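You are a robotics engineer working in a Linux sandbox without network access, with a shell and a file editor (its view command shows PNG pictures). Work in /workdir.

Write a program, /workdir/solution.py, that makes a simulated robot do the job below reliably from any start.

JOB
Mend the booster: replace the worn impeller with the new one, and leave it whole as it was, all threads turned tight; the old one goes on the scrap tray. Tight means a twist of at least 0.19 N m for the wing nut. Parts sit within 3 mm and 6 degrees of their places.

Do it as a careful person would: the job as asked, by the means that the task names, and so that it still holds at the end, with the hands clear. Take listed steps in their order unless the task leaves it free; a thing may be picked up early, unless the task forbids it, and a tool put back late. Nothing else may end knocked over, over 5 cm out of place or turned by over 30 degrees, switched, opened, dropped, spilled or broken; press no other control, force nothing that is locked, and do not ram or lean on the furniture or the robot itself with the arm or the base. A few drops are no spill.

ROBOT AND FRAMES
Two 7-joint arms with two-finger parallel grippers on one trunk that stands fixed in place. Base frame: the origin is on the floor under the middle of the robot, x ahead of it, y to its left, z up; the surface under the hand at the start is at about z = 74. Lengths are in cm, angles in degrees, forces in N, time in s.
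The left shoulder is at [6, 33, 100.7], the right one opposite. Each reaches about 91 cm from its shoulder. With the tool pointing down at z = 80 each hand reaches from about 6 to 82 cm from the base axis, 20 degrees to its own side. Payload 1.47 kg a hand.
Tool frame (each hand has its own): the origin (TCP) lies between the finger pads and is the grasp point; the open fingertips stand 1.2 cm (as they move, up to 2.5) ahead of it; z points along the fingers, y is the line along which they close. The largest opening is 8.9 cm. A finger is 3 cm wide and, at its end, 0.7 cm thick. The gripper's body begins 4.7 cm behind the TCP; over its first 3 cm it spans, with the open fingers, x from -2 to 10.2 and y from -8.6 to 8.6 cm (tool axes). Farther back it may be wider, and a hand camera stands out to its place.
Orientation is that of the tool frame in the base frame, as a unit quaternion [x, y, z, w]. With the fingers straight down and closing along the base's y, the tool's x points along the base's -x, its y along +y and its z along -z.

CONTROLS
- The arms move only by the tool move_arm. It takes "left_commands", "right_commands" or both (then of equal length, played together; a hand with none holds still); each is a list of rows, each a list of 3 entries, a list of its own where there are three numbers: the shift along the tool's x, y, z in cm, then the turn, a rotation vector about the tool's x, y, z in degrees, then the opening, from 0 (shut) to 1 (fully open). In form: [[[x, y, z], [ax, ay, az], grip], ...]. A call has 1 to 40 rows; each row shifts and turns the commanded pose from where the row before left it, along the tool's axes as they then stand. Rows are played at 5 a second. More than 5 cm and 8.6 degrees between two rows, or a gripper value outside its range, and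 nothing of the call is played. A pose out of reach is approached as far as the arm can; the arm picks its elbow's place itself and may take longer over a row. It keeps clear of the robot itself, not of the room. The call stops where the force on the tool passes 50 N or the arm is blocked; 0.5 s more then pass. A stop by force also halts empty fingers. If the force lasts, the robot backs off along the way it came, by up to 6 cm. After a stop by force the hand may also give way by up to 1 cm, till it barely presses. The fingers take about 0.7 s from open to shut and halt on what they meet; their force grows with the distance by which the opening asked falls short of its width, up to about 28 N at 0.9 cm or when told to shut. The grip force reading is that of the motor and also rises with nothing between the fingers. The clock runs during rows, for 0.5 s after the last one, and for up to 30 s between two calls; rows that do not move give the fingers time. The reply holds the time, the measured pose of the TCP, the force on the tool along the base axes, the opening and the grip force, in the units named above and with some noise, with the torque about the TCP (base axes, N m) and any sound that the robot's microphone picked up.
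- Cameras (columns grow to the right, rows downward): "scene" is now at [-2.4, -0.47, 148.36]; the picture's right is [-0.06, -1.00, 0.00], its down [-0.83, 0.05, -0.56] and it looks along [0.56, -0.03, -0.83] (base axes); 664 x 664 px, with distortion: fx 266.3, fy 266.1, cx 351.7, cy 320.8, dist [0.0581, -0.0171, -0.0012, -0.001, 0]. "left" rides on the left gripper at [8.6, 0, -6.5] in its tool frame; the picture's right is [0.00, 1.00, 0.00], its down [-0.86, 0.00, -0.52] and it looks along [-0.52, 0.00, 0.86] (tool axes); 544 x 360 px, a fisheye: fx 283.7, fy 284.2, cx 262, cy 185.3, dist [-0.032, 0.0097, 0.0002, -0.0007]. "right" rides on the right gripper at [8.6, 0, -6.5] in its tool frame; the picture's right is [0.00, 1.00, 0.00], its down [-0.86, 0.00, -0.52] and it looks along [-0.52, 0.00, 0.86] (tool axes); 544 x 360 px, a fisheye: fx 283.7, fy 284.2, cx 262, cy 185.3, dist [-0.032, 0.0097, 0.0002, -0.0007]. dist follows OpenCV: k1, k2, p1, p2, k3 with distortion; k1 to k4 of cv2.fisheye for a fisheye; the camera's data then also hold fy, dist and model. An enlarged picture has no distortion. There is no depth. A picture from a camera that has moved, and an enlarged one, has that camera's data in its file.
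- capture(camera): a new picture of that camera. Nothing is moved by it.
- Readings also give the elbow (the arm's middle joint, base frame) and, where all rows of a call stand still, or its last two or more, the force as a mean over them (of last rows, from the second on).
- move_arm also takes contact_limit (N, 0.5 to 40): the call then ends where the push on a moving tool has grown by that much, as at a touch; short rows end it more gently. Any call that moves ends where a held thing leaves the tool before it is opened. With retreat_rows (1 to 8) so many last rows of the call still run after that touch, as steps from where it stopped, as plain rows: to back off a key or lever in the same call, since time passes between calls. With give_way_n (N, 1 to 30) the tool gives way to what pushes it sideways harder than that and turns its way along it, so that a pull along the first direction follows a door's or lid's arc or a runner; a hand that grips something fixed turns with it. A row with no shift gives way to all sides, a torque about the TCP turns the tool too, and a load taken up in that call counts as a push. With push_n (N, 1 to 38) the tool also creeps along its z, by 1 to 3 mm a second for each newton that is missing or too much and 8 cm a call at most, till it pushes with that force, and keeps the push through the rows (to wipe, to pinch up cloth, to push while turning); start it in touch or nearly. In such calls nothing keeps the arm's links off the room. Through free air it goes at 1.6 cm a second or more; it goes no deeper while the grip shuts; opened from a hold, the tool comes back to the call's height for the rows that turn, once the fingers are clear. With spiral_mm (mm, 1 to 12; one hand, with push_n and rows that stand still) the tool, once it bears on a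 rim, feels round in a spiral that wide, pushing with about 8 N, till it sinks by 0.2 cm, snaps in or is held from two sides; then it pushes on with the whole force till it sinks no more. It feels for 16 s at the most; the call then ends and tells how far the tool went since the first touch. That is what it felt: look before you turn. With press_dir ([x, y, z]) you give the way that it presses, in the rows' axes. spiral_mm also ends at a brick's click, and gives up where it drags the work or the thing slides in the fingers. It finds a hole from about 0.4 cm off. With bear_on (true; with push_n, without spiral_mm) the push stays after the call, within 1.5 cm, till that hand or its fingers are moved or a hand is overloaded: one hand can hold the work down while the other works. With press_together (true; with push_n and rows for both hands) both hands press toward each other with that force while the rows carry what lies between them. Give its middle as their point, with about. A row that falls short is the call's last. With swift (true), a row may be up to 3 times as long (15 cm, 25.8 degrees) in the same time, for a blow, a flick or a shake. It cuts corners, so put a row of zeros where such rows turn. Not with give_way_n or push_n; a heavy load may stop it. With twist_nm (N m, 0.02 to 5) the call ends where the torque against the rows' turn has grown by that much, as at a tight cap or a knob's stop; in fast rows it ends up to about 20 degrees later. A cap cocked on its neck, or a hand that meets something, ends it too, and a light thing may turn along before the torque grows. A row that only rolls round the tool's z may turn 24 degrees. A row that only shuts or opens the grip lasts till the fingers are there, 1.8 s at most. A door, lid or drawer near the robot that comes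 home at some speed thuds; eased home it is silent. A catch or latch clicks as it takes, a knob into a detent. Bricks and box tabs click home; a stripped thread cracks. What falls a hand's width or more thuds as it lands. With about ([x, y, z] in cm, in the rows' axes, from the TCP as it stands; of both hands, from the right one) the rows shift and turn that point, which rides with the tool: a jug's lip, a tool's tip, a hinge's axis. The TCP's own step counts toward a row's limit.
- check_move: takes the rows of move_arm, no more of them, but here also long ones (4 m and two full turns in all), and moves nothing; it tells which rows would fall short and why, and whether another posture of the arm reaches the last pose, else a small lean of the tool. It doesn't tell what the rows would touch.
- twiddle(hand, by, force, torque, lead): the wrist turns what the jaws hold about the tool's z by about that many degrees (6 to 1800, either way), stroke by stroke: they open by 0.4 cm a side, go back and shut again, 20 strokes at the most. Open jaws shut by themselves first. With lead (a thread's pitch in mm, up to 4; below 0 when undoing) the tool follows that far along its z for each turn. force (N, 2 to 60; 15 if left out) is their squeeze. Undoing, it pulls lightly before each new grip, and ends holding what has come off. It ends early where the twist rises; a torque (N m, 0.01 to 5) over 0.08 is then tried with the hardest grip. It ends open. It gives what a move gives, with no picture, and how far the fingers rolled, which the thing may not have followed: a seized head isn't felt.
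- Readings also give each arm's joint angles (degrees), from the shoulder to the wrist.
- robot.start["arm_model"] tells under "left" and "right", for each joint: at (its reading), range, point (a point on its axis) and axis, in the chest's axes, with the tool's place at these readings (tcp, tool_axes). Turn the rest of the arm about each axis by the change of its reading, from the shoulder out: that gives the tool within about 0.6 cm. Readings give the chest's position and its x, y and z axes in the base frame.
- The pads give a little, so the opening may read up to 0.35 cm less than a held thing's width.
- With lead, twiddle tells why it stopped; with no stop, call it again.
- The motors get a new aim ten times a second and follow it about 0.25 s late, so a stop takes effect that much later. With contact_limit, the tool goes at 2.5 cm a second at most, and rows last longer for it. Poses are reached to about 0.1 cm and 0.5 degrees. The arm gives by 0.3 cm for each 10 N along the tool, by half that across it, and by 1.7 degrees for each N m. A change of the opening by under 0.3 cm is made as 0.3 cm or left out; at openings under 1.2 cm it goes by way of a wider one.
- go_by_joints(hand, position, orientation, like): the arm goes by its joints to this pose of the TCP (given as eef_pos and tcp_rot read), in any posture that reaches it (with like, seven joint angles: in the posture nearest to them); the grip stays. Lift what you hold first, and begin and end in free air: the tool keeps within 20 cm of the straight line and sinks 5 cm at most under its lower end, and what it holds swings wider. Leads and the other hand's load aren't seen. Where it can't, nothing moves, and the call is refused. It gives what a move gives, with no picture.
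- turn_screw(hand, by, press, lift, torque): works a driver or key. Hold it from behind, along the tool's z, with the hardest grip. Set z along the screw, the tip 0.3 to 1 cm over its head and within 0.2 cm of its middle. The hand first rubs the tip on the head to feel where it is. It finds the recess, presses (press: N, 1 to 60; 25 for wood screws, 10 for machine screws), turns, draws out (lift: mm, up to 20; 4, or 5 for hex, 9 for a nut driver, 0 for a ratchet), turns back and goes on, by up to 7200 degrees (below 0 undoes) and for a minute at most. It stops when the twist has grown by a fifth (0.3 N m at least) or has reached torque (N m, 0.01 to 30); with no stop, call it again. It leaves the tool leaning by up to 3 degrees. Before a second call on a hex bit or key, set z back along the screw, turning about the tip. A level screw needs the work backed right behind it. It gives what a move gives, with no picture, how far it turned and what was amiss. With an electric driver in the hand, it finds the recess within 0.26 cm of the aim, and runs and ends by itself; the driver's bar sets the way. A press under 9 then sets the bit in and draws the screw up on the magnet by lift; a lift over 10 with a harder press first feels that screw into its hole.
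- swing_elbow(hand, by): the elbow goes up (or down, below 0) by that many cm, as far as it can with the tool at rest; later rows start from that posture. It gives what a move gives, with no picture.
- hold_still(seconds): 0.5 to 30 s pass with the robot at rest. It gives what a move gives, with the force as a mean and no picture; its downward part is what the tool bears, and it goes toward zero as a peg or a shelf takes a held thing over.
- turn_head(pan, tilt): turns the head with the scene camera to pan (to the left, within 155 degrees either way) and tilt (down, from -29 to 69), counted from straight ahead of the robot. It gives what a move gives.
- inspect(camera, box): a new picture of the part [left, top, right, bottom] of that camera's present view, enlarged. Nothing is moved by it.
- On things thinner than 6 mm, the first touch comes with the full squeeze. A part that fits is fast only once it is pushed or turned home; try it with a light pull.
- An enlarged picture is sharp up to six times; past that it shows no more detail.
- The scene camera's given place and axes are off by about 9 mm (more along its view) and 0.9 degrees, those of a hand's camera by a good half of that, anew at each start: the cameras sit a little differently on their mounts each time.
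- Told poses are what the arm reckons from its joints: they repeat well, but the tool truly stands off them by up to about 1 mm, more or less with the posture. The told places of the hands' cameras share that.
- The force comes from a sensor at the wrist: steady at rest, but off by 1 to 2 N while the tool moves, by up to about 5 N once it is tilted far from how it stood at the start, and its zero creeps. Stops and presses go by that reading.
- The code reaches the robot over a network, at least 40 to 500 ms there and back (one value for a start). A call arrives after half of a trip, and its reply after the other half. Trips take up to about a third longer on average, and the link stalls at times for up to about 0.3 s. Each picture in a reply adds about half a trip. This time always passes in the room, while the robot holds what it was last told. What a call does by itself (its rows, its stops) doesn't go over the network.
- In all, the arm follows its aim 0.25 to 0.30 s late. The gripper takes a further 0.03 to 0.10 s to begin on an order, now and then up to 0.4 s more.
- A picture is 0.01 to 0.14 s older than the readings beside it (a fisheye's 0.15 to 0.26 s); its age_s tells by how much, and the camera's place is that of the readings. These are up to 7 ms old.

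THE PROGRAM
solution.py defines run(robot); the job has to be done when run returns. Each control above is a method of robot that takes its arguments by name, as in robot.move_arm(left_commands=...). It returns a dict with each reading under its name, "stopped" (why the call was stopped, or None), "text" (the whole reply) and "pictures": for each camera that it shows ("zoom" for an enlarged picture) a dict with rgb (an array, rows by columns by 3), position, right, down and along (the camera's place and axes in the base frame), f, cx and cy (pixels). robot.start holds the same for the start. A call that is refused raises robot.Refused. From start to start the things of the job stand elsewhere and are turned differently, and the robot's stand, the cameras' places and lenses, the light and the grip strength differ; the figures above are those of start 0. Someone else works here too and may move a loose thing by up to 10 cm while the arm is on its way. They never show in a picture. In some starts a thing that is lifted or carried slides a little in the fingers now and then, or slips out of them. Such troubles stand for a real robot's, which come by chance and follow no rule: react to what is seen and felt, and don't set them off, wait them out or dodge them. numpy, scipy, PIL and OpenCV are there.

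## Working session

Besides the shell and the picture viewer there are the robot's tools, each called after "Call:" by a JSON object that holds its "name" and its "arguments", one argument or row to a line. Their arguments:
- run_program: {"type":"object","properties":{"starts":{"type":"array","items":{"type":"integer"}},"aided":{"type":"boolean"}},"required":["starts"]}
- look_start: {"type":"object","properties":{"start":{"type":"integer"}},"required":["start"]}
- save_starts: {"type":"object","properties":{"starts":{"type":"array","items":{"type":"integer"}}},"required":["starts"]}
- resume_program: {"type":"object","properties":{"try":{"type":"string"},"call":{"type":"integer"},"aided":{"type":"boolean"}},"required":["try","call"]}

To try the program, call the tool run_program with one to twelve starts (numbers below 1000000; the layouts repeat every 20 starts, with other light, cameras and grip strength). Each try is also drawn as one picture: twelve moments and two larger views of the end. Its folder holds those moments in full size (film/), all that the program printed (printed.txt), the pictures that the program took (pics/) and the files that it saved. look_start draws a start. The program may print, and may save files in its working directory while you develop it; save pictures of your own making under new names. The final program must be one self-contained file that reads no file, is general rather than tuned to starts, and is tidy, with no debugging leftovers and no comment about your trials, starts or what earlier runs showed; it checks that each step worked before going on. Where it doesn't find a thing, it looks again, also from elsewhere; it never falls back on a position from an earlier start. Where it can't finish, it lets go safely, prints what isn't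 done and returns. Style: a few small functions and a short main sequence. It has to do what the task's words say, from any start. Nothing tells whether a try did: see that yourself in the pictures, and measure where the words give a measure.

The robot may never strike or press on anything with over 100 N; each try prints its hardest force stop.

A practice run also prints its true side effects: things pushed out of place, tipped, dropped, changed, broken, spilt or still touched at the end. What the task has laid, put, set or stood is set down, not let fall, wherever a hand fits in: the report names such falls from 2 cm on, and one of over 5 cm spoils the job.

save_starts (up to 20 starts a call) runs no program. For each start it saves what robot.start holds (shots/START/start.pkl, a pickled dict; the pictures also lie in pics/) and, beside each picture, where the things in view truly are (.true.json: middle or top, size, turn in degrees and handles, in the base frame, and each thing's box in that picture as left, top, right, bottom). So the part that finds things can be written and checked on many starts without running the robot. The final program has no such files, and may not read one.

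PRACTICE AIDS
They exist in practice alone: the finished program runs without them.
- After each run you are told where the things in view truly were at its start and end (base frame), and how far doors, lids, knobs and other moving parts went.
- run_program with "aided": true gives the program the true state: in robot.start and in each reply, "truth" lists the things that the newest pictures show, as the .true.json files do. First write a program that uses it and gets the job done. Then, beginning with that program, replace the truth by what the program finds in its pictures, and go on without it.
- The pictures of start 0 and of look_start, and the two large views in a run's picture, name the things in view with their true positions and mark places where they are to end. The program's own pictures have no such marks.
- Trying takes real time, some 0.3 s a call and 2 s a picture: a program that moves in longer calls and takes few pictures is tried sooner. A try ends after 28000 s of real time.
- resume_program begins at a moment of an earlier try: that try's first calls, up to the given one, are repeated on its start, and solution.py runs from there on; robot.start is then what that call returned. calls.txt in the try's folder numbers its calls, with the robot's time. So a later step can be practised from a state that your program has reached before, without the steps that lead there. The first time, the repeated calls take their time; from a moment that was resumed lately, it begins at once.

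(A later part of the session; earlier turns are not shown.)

View /workdir/pics/m.png

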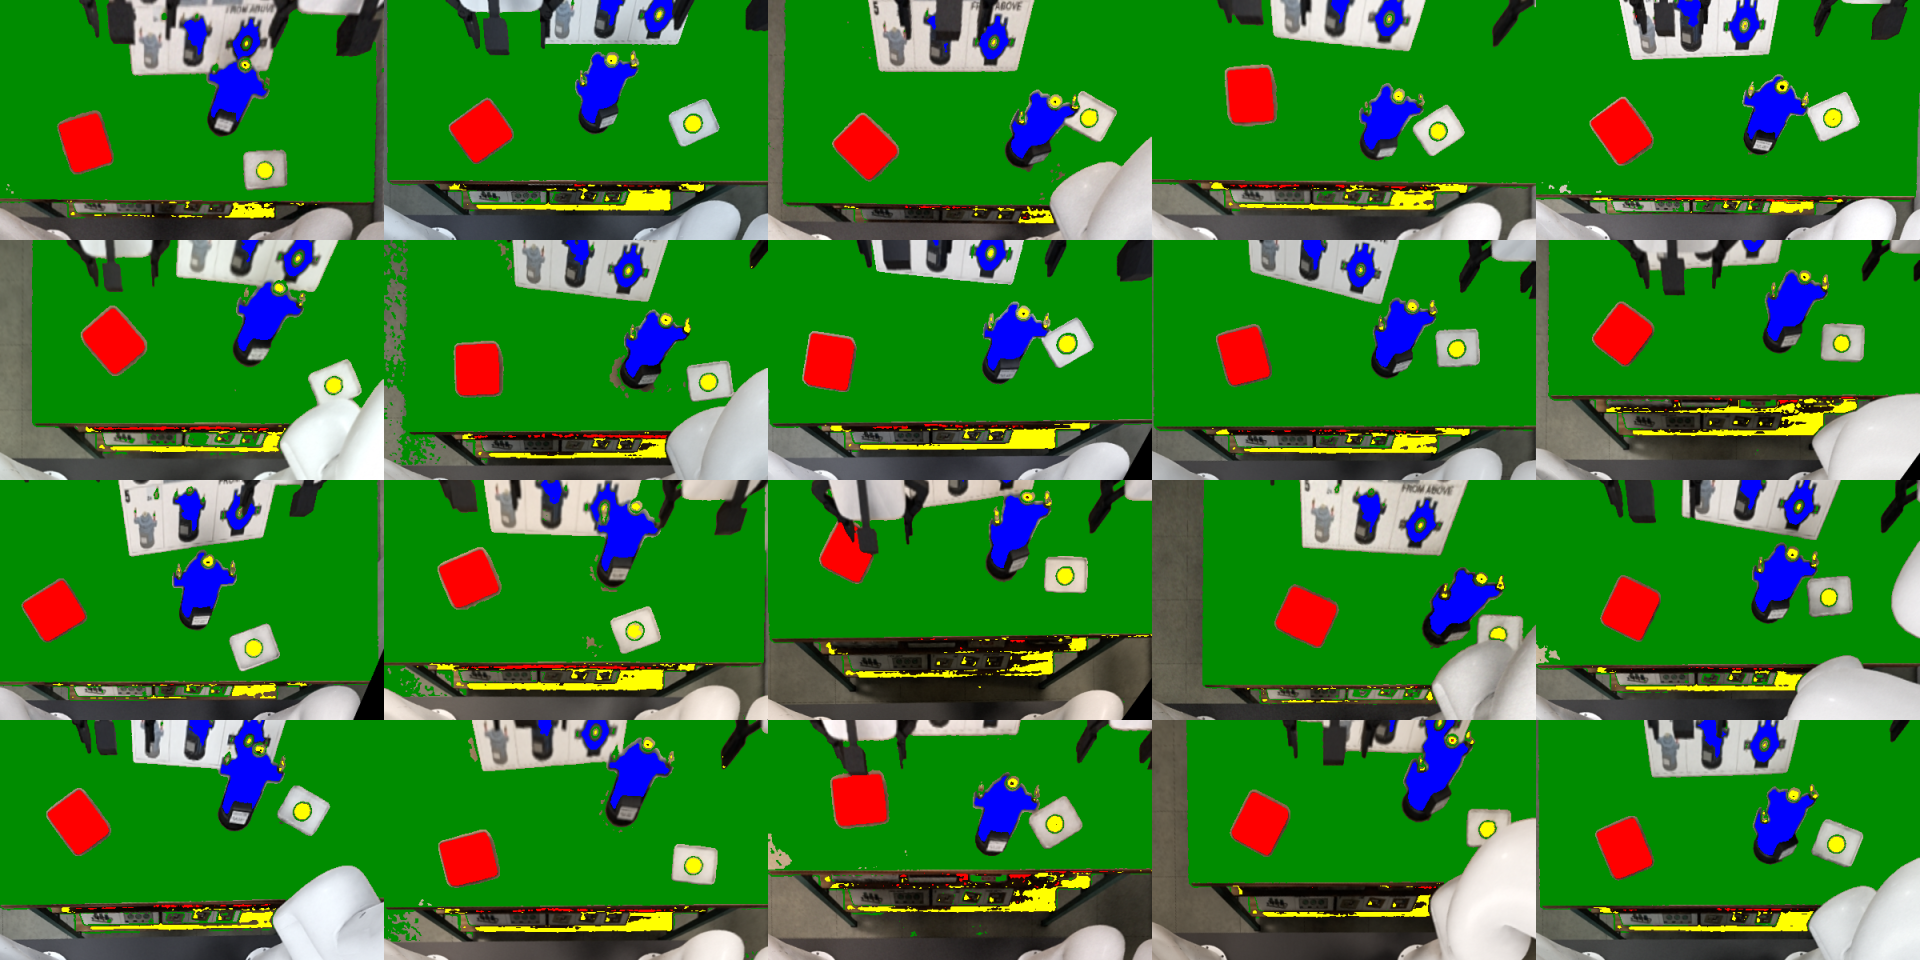

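```bash
cd /workdir && ls -la . dev runs && cat dev/lib0.py
```

```text
.:
total 40
drwxr-xr-x  7 agent agent 4096 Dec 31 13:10 .
drwxr-xr-x 22 root  root  4096 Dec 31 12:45 ..
drwxr-xr-x  2 agent agent 4096 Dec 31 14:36 dev
drwxr-xr-x  2 agent agent 4096 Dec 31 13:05 pics
drwxr-xr-x 14 agent agent 4096 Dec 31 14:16 runs
drwxr-xr-x 22 agent agent 4096 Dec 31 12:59 shots
-rw-r--r--  1 agent agent 5766 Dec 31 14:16 solution.py
drwxr-xr-x  3 agent agent 4096 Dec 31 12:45 start0

dev:
total 80
drwxr-xr-x 2 agent agent 4096 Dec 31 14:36 .
drwxr-xr-x 7 agent agent 4096 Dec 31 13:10 ..
-rw-r--r-- 1 agent agent 1648 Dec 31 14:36 c1.py
-rw-r--r-- 1 agent agent  248 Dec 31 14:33 cal1.npy
-rw-r--r-- 1 agent agent  694 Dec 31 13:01 e1.py
-rw-r--r-- 1 agent agent 1102 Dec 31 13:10 e2.py
-rw-r--r-- 1 agent agent  475 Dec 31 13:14 e3.py
-rw-r--r-- 1 agent agent 1493 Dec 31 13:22 e4.py
-rw-r--r-- 1 agent agent 1084 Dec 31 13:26 e5.py
-rw-r--r-- 1 agent agent 1493 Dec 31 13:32 e6.py
-rw-r--r-- 1 agent agent 1675 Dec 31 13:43 e7.py
-rw-r--r-- 1 agent agent 1712 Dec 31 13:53 e8.py
-rw-r--r-- 1 agent agent  478 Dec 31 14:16 e9.py
-rw-r--r-- 1 agent agent 1364 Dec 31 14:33 g1.py
-rw-r--r-- 1 agent agent 2689 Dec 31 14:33 g2.py
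-rw-r--r-- 1 agent agent  416 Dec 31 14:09 lg.py
-rw-r--r-- 1 agent agent 4872 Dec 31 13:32 lib0.py
-rw-r--r-- 1 agent agent  591 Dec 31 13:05 mont.py
-rw-r--r-- 1 agent agent 2045 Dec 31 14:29 v0.py

runs:
total 56
drwxr-xr-x 14 agent agent 4096 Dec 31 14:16 .
drwxr-xr-x  7 agent agent 4096 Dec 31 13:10 ..
drwxr-xr-x  4 agent agent 4096 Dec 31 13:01 002_start1
drwxr-xr-x  4 agent agent 4096 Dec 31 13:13 003_start1
drwxr-xr-x  4 agent agent 4096 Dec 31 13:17 004_start1
drwxr-xr-x  4 agent agent 4096 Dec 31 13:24 005_start1
drwxr-xr-x  4 agent agent 4096 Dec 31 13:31 006_start1
drwxr-xr-x  4 agent agent 4096 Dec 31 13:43 007_start1
drwxr-xr-x  4 agent agent 4096 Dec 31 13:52 008_start1
drwxr-xr-x  4 agent agent 4096 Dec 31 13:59 009_start1
drwxr-xr-x  4 agent agent 4096 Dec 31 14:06 010_start1
drwxr-xr-x  4 agent agent 4096 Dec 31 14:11 011_start1
drwxr-xr-x  4 agent agent 4096 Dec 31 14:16 012_start1
drwxr-xr-x  3 agent agent 4096 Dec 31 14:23 013_start1
import numpy as np, pickle, cv2
from scipy.spatial.transform import Rotation as Rot

def down(yaw=0.0, tilt=0.0):
    return Rot.from_euler('z', yaw, degrees=True) * Rot.from_quat([0, 1, 0, 0]) * Rot.from_euler('y', tilt, degrees=True)

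class Arm:
    def __init__(s, robot, side):
        s.robot, s.side = robot, side
        s.r = robot.start
        s.grip = min(1.0, s.width / 8.87)
        s.P, s.R = s.pos, s.rot
    @property
    def pos(s): return np.array(s.r[s.side + '_eef_pos'], float)
    @property
    def rot(s): return Rot.from_quat(s.r[s.side + '_tcp_rot'])
    @property
    def width(s): return s.r[s.side + '_gripper_width']
    @property
    def yaw(s):
        y = s.rot.apply([0, 1, 0]); return np.degrees(np.arctan2(-y[0], y[1]))
    def log(s, tag):
        r, p = s.r, s.side
        extra = [l for l in r['text'].split('\n') if not l.startswith(('left_', 'right_', 'chest', 'head', 'clock', 'right joints', 'left joints'))]
        print(f"[{r['clock']:.1f}] {tag}: pos {r[p+'_eef_pos']} e {np.round(s.pos-s.P,2).tolist()} yaw {s.yaw:.1f} F {r.get(p+'_mean force',r[p+'_force'])} T {r[p+'_ft_torque']} w {s.width} gf {r[p+'_grasp_force']} J7 {r[p+'_joint angles'][6]} {extra}")
    def rows(s, rows, tag='rows', **kw):
        s.r = s.robot.move_arm(**{s.side + '_commands': rows}, **kw); s.grip = rows[-1][2]
        for d, a, g in rows:
            s.P = s.P + s.R.apply(d); s.R = s.R * Rot.from_rotvec(a, degrees=True)
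        if s.r['stopped'] or 'push_n' in kw or 'give_way_n' in kw: s.P, s.R = s.pos, s.rot
        s.log(tag); return s.r
    def go(s, pos, rot=None, grip=None, step=4.0, tag='go', still=0, **kw):
        rot = s.R if rot is None else rot
        grip = s.grip if grip is None else grip
        R0 = s.R; d = np.asarray(pos, float) - s.P
        rv = (R0.inv() * rot).as_rotvec()
        n = int(max(1, np.ceil(np.linalg.norm(d) / step), np.ceil(np.degrees(np.linalg.norm(rv)) / 8)))
        rows = [[(R0 * Rot.from_rotvec(rv * i / n)).inv().apply(d / n).tolist(), np.degrees(rv / n).tolist(), grip] for i in range(n)]
        rows += [[[0,0,0],[0,0,0],grip]]*still
        for i in range(0, len(rows), 40):
            s.rows(rows[i:i+40], f'{tag}->{np.round(pos,2)}', **kw)
            if s.r['stopped']: break
        return s.r
    def jaws(s, w, n=1):
        return s.rows([[[0,0,0],[0,0,0],min(1,w/8.87)]]*n, f'jaws {w}')
    def snap(s, name, cam=None, box=None):
        cam = cam or s.side
        r = s.robot.capture(camera=cam) if box is None else s.robot.inspect(camera=cam, box=[int(b) for b in box])
        p = r['pictures'][cam if box is None else 'zoom']
        cv2.imwrite(name + '.png', p['rgb'][..., ::-1])
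        pickle.dump({'pic': p, 'pos': s.pos, 'quat': s.rot.as_quat(), 'truth': r.get('truth')}, open(name + '.pkl', 'wb'))
        pass
        return p, r

def project(p, X):
    d = np.atleast_2d(X) - p['position']
    x, y, z = d @ p['right'], d @ p['down'], d @ p['along']
    k = p.get('dist')
    if p.get('model') == 'fisheye':
        r = np.hypot(x, y); t = np.arctan2(r, z)
        sc = t * (1 + k[0]*t**2 + k[1]*t**4 + k[2]*t**6 + k[3]*t**8) / np.maximum(r, 1e-9)
        u, v = x * sc, y * sc
    else:
        u, v = x / z, y / z
        if k is not None:
            r2 = u*u + v*v; sc = 1 + k[0]*r2 + k[1]*r2**2 + k[4]*r2**3
            u, v = u*sc + 2*k[2]*u*v + k[3]*(r2 + 2*u*u), v*sc + k[2]*(r2 + 2*v*v) + 2*k[3]*u*v
    return np.stack([p['cx'] + p['f']*u, p['cy'] + p.get('fy', p['f'])*v], -1)
def boxat(p, X, half):
    u, v = project(p, np.array(X, float))[0]
    H, W = p['rgb'].shape[:2]
    return [max(0,u-half), max(0,v-half), min(W,u+half), min(H,v+half)]
def things(r):
    t = r['truth']
    return t
def tr(r, names=None):
    for t in r.get('truth') or []:
        if 'tray' in t['name'] or 'leaf' in t['name'] or (names and not any(n in t['name'] for n in names)): continue
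        print('    T', t['name'], t['centre'], t['yaw'], t['tilt'], t['foot_top_z'])

def Z(g, n=1): return [[[0,0,0],[0,0,0],g/8.87]]*n
def roll(a, dz, g, n=8): return [[[0,0,dz/n],[0,0,a/n],g/8.87]]*n
def get(r, name):
    return [t for t in r['truth'] if name in t['name']]
def unscrew(A, N, yaw):
    log=A.log; A.log=lambda t:None
    A.go(N+[0,0,97], down(yaw), grip=2.0/8.87)
    A.go(N+[0,0,93.15], down(yaw), contact_limit=5)
    A.rows(Z(0)+roll(-(-60-yaw),-0.035,0)+Z(4.6)+roll(180,0,4.6))
    for k in range(24):
        A.rows(Z(0)+roll(-180,-0.0625,0))
        if k>=9:
            A.rows(roll(0,-0.2,0,1)+Z(0,3), 'pull')
            if A.r['right_mean force'][2]>-1.2: break
            A.rows(roll(0,0.2,0,1))
        A.rows(Z(0,1)+Z(4.6)+roll(180,0,4.6), 'back')
    A.log=log; A.log(f'free {k}')
def put(A, xy, z, w, zt=99):
    A.go([A.P[0],A.P[1],zt]); A.go([*xy,zt]); A.go([*xy,z+0.7]); A.go([*xy,z-0.5], step=0.15, contact_limit=2.5); A.jaws(w); A.go([*xy,z+8])
```

```bash
cd /workdir && cat dev/v0.py && cat dev/g1.py && cat dev/c1.py && cat dev/mont.py && cat solution.py | tail -80
```

```text
import numpy as np, cv2, pickle
from scipy.spatial.transform import Rotation as Rot
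from scipy.optimize import least_squares
class View:
    def __init__(s, pic, mount=np.zeros(6)):
        s.pic=pic; s.mount=mount
        s.soft=cv2.GaussianBlur(np.sqrt(pic['rgb'].astype(np.float32)+4),(0,0),1.0)
    def frame(s, mount=None):
        m=s.mount if mount is None else mount; p=s.pic
        A=np.array([p['right'],p['down'],p['along']]).T
        return p['position']+A@m[:3], A@Rot.from_rotvec(m[3:],degrees=True).as_matrix()
    def project(s,X,mount=None):
        o,A=s.frame(mount); d=(X-o)@A; p=s.pic
        return np.stack([p['cx']+p['f']*d[...,0]/d[...,2],p['cy']+p.get('fy',p['f'])*d[...,1]/d[...,2]],-1)
    def edges(s,X,T,reach):
        uv=s.project(X); t=s.project(X+0.01*T)-uv; n=t[:,::-1]*[1,-1]/np.linalg.norm(t,axis=1)[:,None]
        scale=s.pic['f']/np.linalg.norm(X.mean(0)-s.pic['position'])
        R=int(max(3,reach*scale)); k=np.arange(-R-2,R+3)
        xy=(uv[:,None]+k[None,:,None]*n[:,None]).astype(np.float32)
        prof=cv2.remap(s.soft,xy,None,cv2.INTER_LINEAR,borderMode=cv2.BORDER_REPLICATE)
        g=np.linalg.norm(prof[:,2:]-prof[:,:-2],axis=2); a,b,c=g[:,:-2],g[:,1:-1],g[:,2:]
        w=b*(b>=a)*(b>c)*np.exp(-(k[2:-2]/R)**2); i=np.arange(len(X)); j=w.argmax(1)
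        off=k[2:-2][j]+0.5*(a-c)[i,j]/np.minimum((a-2*b+c)[i,j],-1e-6)
        H,W=s.soft.shape[:2]
        ok=(w[i,j]>0.15)&(uv>3).all(1)&(uv<[W-4,H-4]).all(1)
        return ok,uv+off[:,None]*n,n
def circ(c,r,n=72):
    a=np.arange(n)*2*np.pi/n
    return np.array(c)+r*np.c_[np.cos(a),np.sin(a),0*a],np.c_[-np.sin(a),np.cos(a),0*a]
def load(run,name,mount=np.zeros(6)): return View(pickle.load(open(f'runs/{run}/{name}.pkl','rb'))['pic'],mount)
def ortho(v,c,half,yaw=0,n=480):
    g=(np.arange(n)-n/2)*2*half/n; x,y=np.meshgrid(g,-g)
    X=np.array(c)+Rot.from_euler('z',yaw,degrees=True).apply(np.stack([x,y,0*x],-1).reshape(-1,3)).reshape(n,n,3)
    return cv2.remap(v.pic['rgb'],v.project(X).astype(np.float32),None,cv2.INTER_LINEAR)
from v0 import *
np.set_printoptions(precision=3,suppress=True,linewidth=150)
R='003_start1'
C=np.array([47.15,-15.7,0.]); u=np.array([np.cos(np.radians(-70)),np.sin(np.radians(-70)),0])
obs=[]
for tag,X,j in (('z',C+[0,0,93.1],0),('a',C+6.6*u+[0,0,90.4],1),('b',C-6.6*u+[0,0,90.4],2)):
    for k in range(7):
        v=load(R,f'{tag}{k}'); half=3 if j==0 else 1.6
        o=ortho(v,X,half).astype(float)
        if j==0:
            m=(o[...,0]>o[...,2]*1.1)&(o[...,0]>90)
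            from scipy.ndimage import binary_fill_holes
            m=binary_fill_holes(m)
        else: m=(o.min(2)>120)&(o[...,2]>o[...,0]*0.95)&(o[...,2]<o[...,0]*1.2)
        m=cv2.morphologyEx(m.astype(np.uint8),cv2.MORPH_OPEN,np.ones((15,15)))
        n,l,st,ce=cv2.connectedComponentsWithStats(m)
        if n<2: continue
        i=1+st[1:,4].argmax(); s=2*half/480; r=np.sqrt(st[i,4]/np.pi)*s
        P=X+[(ce[i,0]-240)*s,-(ce[i,1]-240)*s,0]

        if (j==0 and k in (0,3)) or (j and abs(r-.31)<.02): obs.append((v,j,v.project(P)))
def res(p): return np.concatenate([v.project(p[6+3*j:9+3*j],p[:6])-uv for v,j,uv in obs]+[[(p[11]+p[14]-180.8)*100]])
s=least_squares(res,np.r_[np.zeros(6),C+[0,0,93.1],C+6.6*u+[0,0,90.4],C-6.6*u+[0,0,90.4]],loss='soft_l1')
print(s.x); print(s.fun); np.save('dev/cal1.npy',s.x); print(np.linalg.norm(s.x[9:12]-s.x[12:15]),(s.x[9:12]+s.x[12:15])/2)
import numpy as np, cv2, pickle, json
from lib0 import project
np.set_printoptions(precision=2,suppress=True,linewidth=170)
xs=np.arange(85,10,-0.25); ys=np.arange(50,-70,-0.25)
G=np.stack([*np.meshgrid(xs,ys,indexing='ij'),np.full((len(xs),len(ys)),74.)],-1)
out=[]
for s in range(20):
    d=pickle.load(open(f'shots/{s}/start.pkl','rb'))
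    for cam in ['scene','right']:
        p=d['pictures'][cam]
        uv=project(p,G.reshape(-1,3)).reshape(*G.shape[:2],2).astype(np.float32)
        o=cv2.remap(p['rgb'],uv,None,cv2.INTER_LINEAR)
        L=np.log(cv2.GaussianBlur(o.astype(np.float32),(0,0),1)+8)
        f=np.stack([L[...,0]-L[...,1],L[...,2]-L[...,1],L.mean(2)],-1)
        reg=(G[...,0]>30)&(G[...,0]<60)&(G[...,1]>-45)&(G[...,1]<30)&(o.max(2)>0)
        ref=np.median(f[reg],0); f-=ref
        a,b,l=f[...,0],f[...,1],f[...,2]
        if s%2==0:
            T={t['name']:t['centre'] for t in json.load(open(f'shots/{s}/pics/000_scene.true.json'))['things']}
            def at(c,dx=0): return np.median(f[np.hypot(G[...,0]-c[0]-dx,G[...,1]-c[1])<1.5],0)
            print(s,cam,'ref',ref,'imp',at(T['new impeller']),'white',at(T['new impeller'],-4.3),'red',at(T['scrap tray']),'tbl',np.percentile(f[reg&(np.hypot(a,b)<.1)],[5,95],axis=0).ravel())
        if cam=='scene':
            v=o.copy()
            v[(abs(a)<.06)&(abs(b)<.08)&(l>-.8)&(l<.35)]=(0,140,0)
            v[(b>.35)&(a<-.25)]=(0,0,255); v[(a>.4)]=(255,0,0); v[(b<-.22)&(a<.3)]=(255,255,0)
            out.append(cv2.resize(v,None,fx=.8,fy=.8,interpolation=cv2.INTER_AREA))
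cv2.imwrite('pics/m.png',np.vstack([np.hstack(out[i:i+5]) for i in range(0,20,5)])[...,::-1])
import sys
from PIL import Image, ImageDraw
out, cols = sys.argv[1], int(sys.argv[2])
files = sys.argv[3:]
size=None
if files[0].isdigit(): size=int(files[0]); files=files[1:]
ims=[Image.open(f).convert('RGB') for f in files]
if size: ims=[i.resize((size,int(i.height*size/i.width)),Image.LANCZOS) for i in ims]
w=max(i.width for i in ims); h=max(i.height for i in ims)
W=Image.new('RGB',(cols*w,((len(ims)+cols-1)//cols)*h))
for k,i in enumerate(ims):
    ImageDraw.Draw(i).text((3,3),'/'.join(files[k].split('/')[-2:]),fill=(255,0,255))
    W.paste(i,((k%cols)*w,(k//cols)*h))
W.save(out)
        n = int(max(1, np.ceil(np.linalg.norm(d) / step), np.ceil(np.degrees(np.linalg.norm(rv)) / 8)))
        rows = [[(R0 * Rot.from_rotvec(rv * i / n)).inv().apply(d / n).tolist(), np.degrees(rv / n).tolist(), grip] for i in range(n)]
        rows += [[[0,0,0],[0,0,0],grip]]*still
        for i in range(0, len(rows), 40):
            s.rows(rows[i:i+40], f'{tag}->{np.round(pos,2)}', **kw)
            if s.r['stopped']: break
        return s.r
    def jaws(s, w, n=1):
        return s.rows([[[0,0,0],[0,0,0],min(1,w/8.87)]]*n, f'jaws {w}')
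    def snap(s, name, cam=None, box=None):
        cam = cam or s.side
        r = s.robot.capture(camera=cam) if box is None else s.robot.inspect(camera=cam, box=[int(b) for b in box])
        p = r['pictures'][cam if box is None else 'zoom']
        cv2.imwrite(name + '.png', p['rgb'][..., ::-1])
        pickle.dump({'pic': p, 'pos': s.pos, 'quat': s.rot.as_quat(), 'truth': r.get('truth')}, open(name + '.pkl', 'wb'))
        pass
        return p, r

def project(p, X):
    d = np.atleast_2d(X) - p['position']
    x, y, z = d @ p['right'], d @ p['down'], d @ p['along']
    k = p.get('dist')
    if p.get('model') == 'fisheye':
        r = np.hypot(x, y); t = np.arctan2(r, z)
        sc = t * (1 + k[0]*t**2 + k[1]*t**4 + k[2]*t**6 + k[3]*t**8) / np.maximum(r, 1e-9)
        u, v = x * sc, y * sc
    else:
        u, v = x / z, y / z
        if k is not None:
            r2 = u*u + v*v; sc = 1 + k[0]*r2 + k[1]*r2**2 + k[4]*r2**3
            u, v = u*sc + 2*k[2]*u*v + k[3]*(r2 + 2*u*u), v*sc + k[2]*(r2 + 2*v*v) + 2*k[3]*u*v
    return np.stack([p['cx'] + p['f']*u, p['cy'] + p.get('fy', p['f'])*v], -1)
def boxat(p, X, half):
    u, v = project(p, np.array(X, float))[0]
    H, W = p['rgb'].shape[:2]
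    return [max(0,u-half), max(0,v-half), min(W,u+half), min(H,v+half)]
def things(r):
    t = r['truth']
    return t
def tr(r, names=None):
    for t in r.get('truth') or []:
        if 'tray' in t['name'] or 'leaf' in t['name'] or (names and not any(n in t['name'] for n in names)): continue
        print('    T', t['name'], t['centre'], t['yaw'], t['tilt'], t['foot_top_z'])

def Z(g, n=1): return [[[0,0,0],[0,0,0],g/8.87]]*n
def roll(a, dz, g, n=8): return [[[0,0,dz/n],[0,0,a/n],g/8.87]]*n
def get(r, name):
    return [t for t in r['truth'] if name in t['name']]
def unscrew(A, N, yaw):
    log=A.log; A.log=lambda t:None
    A.go(N+[0,0,97], down(yaw), grip=2.0/8.87)
    A.go(N+[0,0,93.15], down(yaw), contact_limit=5)
    A.rows(Z(0)+roll(-(-60-yaw),-0.035,0)+Z(4.6)+roll(180,0,4.6))
    for k in range(24):
        A.rows(Z(0)+roll(-180,-0.0625,0))
        if k>=9:
            A.rows(roll(0,-0.2,0,1)+Z(0,3), 'pull')
            if A.r['right_mean force'][2]>-1.2: break
            A.rows(roll(0,0.2,0,1))
        A.rows(Z(0,1)+Z(4.6)+roll(180,0,4.6), 'back')
    A.log=log; A.log(f'free {k}')
def put(A, xy, z, w, zt=99):
    A.go([A.P[0],A.P[1],zt]); A.go([*xy,zt]); A.go([*xy,z+0.7]); A.go([*xy,z-0.5], step=0.15, contact_limit=2.5); A.jaws(w); A.go([*xy,z+8])
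def mklog(A):
    def lg(tag):
        r=A.r; t=get(r,'nut')[0]; p=get(r,'pump')[0]
        print(tag, r['right_eef_pos'], f"{A.yaw:.1f}", r.get('right_mean force',r['right_force']), r['right_ft_torque'], A.width, '|', t['centre'], t['yaw'], t['tilt'], t['foot_top_z'][0], '|', p['centre'], p['yaw'], p['tilt'], (r['stopped'] or '')[:70], [v for k,v in r.items() if 'sound' in k or 'heard' in k] or '')
    A.log=lg
def run(robot):
    A = Arm(robot, 'right'); mklog(A)
    A.go([44.9,-9.47,93.25], down(118), still=2)
    A.jaws(0)
    for k in range(14):
        A.rows(roll(1,0,0,1)+Z(0,2), 'tight')
        if abs(A.r['right_ft_torque'][2])>0.75: break
    A.r=robot.hold_still(seconds=2); A.log('hold'); print(A.r['text'][-300:])
    A.rows(Z(3), 'open');  A.r=robot.hold_still(seconds=10); A.log('hold')
    A.jaws(0)
    for k in range(10):
        A.rows(roll(-2,0,0,1)+Z(0,2), 'undo')
```

```bash
cd /workdir && ls runs/003_start1 runs/007_start1 runs/008_start1 runs/009_start1 runs/006_start1 runs/002_start1 && python3 dev/mont.py pics/m.png 4 400 runs/003_start1/z0.png runs/003_start1/a0.png runs/003_start1/h0.png runs/007_start1/nut1.png runs/007_start1/dif1.png runs/007_start1/cov0.png runs/007_start1/cov1.png runs/008_start1/imp1.png runs/008_start1/i0.png runs/008_start1/i1.png runs/008_start1/d1.png runs/008_start1/sh1.png runs/006_start1/n1.png runs/002_start1/z3.png runs/002_start1/z4.png runs/009_start1/i1.png
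```

```text
runs/002_start1:
calls.txt
film
film.png
h1.pkl
h1.png
h2.pkl
h2.png
h3.pkl
h3.png
h4.pkl
h4.png
imp.pkl
imp.png
leaf.pkl
leaf.png
pics
printed.txt
pump.pkl
pump.png
solution.py
z1.pkl
z1.png
z2.pkl
z2.png
z3.pkl
z3.png
z4.pkl
z4.png

runs/003_start1:
a0.pkl
a0.png
a1.pkl
a1.png
a2.pkl
a2.png
a3.pkl
a3.png
a4.pkl
a4.png
a5.pkl
a5.png
a6.pkl
a6.png
b0.pkl
b0.png
b1.pkl
b1.png
b2.pkl
b2.png
b3.pkl
b3.png
b4.pkl
b4.png
b5.pkl
b5.png
b6.pkl
b6.png
calls.txt
film
film.png
h0.pkl
h0.png
h1.pkl
h1.png
h2.pkl
h2.png
h3.pkl
h3.png
h4.pkl
h4.png
h5.pkl
h5.png
h6.pkl
h6.png
n0.pkl
n0.png
n1.pkl
n1.png
n2.pkl
n2.png
pics
printed.txt
s0.pkl
s0.png
s1.pkl
s1.png
s2.pkl
s2.png
solution.py
z0.pkl
z0.png
z1.pkl
z1.png
z2.pkl
z2.png
z3.pkl
z3.png
z4.pkl
z4.png
z5.pkl
z5.png
z6.pkl
z6.png

runs/006_start1:
calls.txt
film
film.png
n1.pkl
n1.png
pics
printed.txt
s0.pkl
s0.png
s1.pkl
s1.png
solution.py

runs/007_start1:
c.pkl
c.png
calls.txt
cov0.pkl
cov0.png
cov1.pkl
cov1.png
covs.pkl
covs.png
dif0.pkl
dif0.png
dif1.pkl
dif1.png
dif2.pkl
dif2.png
dif3.pkl
dif3.png
dif_full.pkl
dif_full.png
film
film.png
nut0.pkl
nut0.png
nut1.pkl
nut1.png
pics
printed.txt
sc.pkl
sc.png
solution.py

runs/008_start1:
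c.pkl
c.png
calls.txt
d0.pkl
d0.png
d1.pkl
d1.png
ds.pkl
ds.png
film
film.png
i0.pkl
i0.png
i1.pkl
i1.png
imp0.pkl
imp0.png
imp1.pkl
imp1.png
imp2.pkl
imp2.png
imp3.pkl
imp3.png
is.pkl
is.png
pics
printed.txt
sc.pkl
sc.png
sh0.pkl
sh0.png
sh1.pkl
sh1.png
sh2.pkl
sh2.png
sh3.pkl
sh3.png
solution.py

runs/009_start1:
calls.txt
film
film.png
i1.pkl
i1.png
pics
printed.txt
s0.pkl
s0.png
sc.pkl
sc.png
solution.py
```

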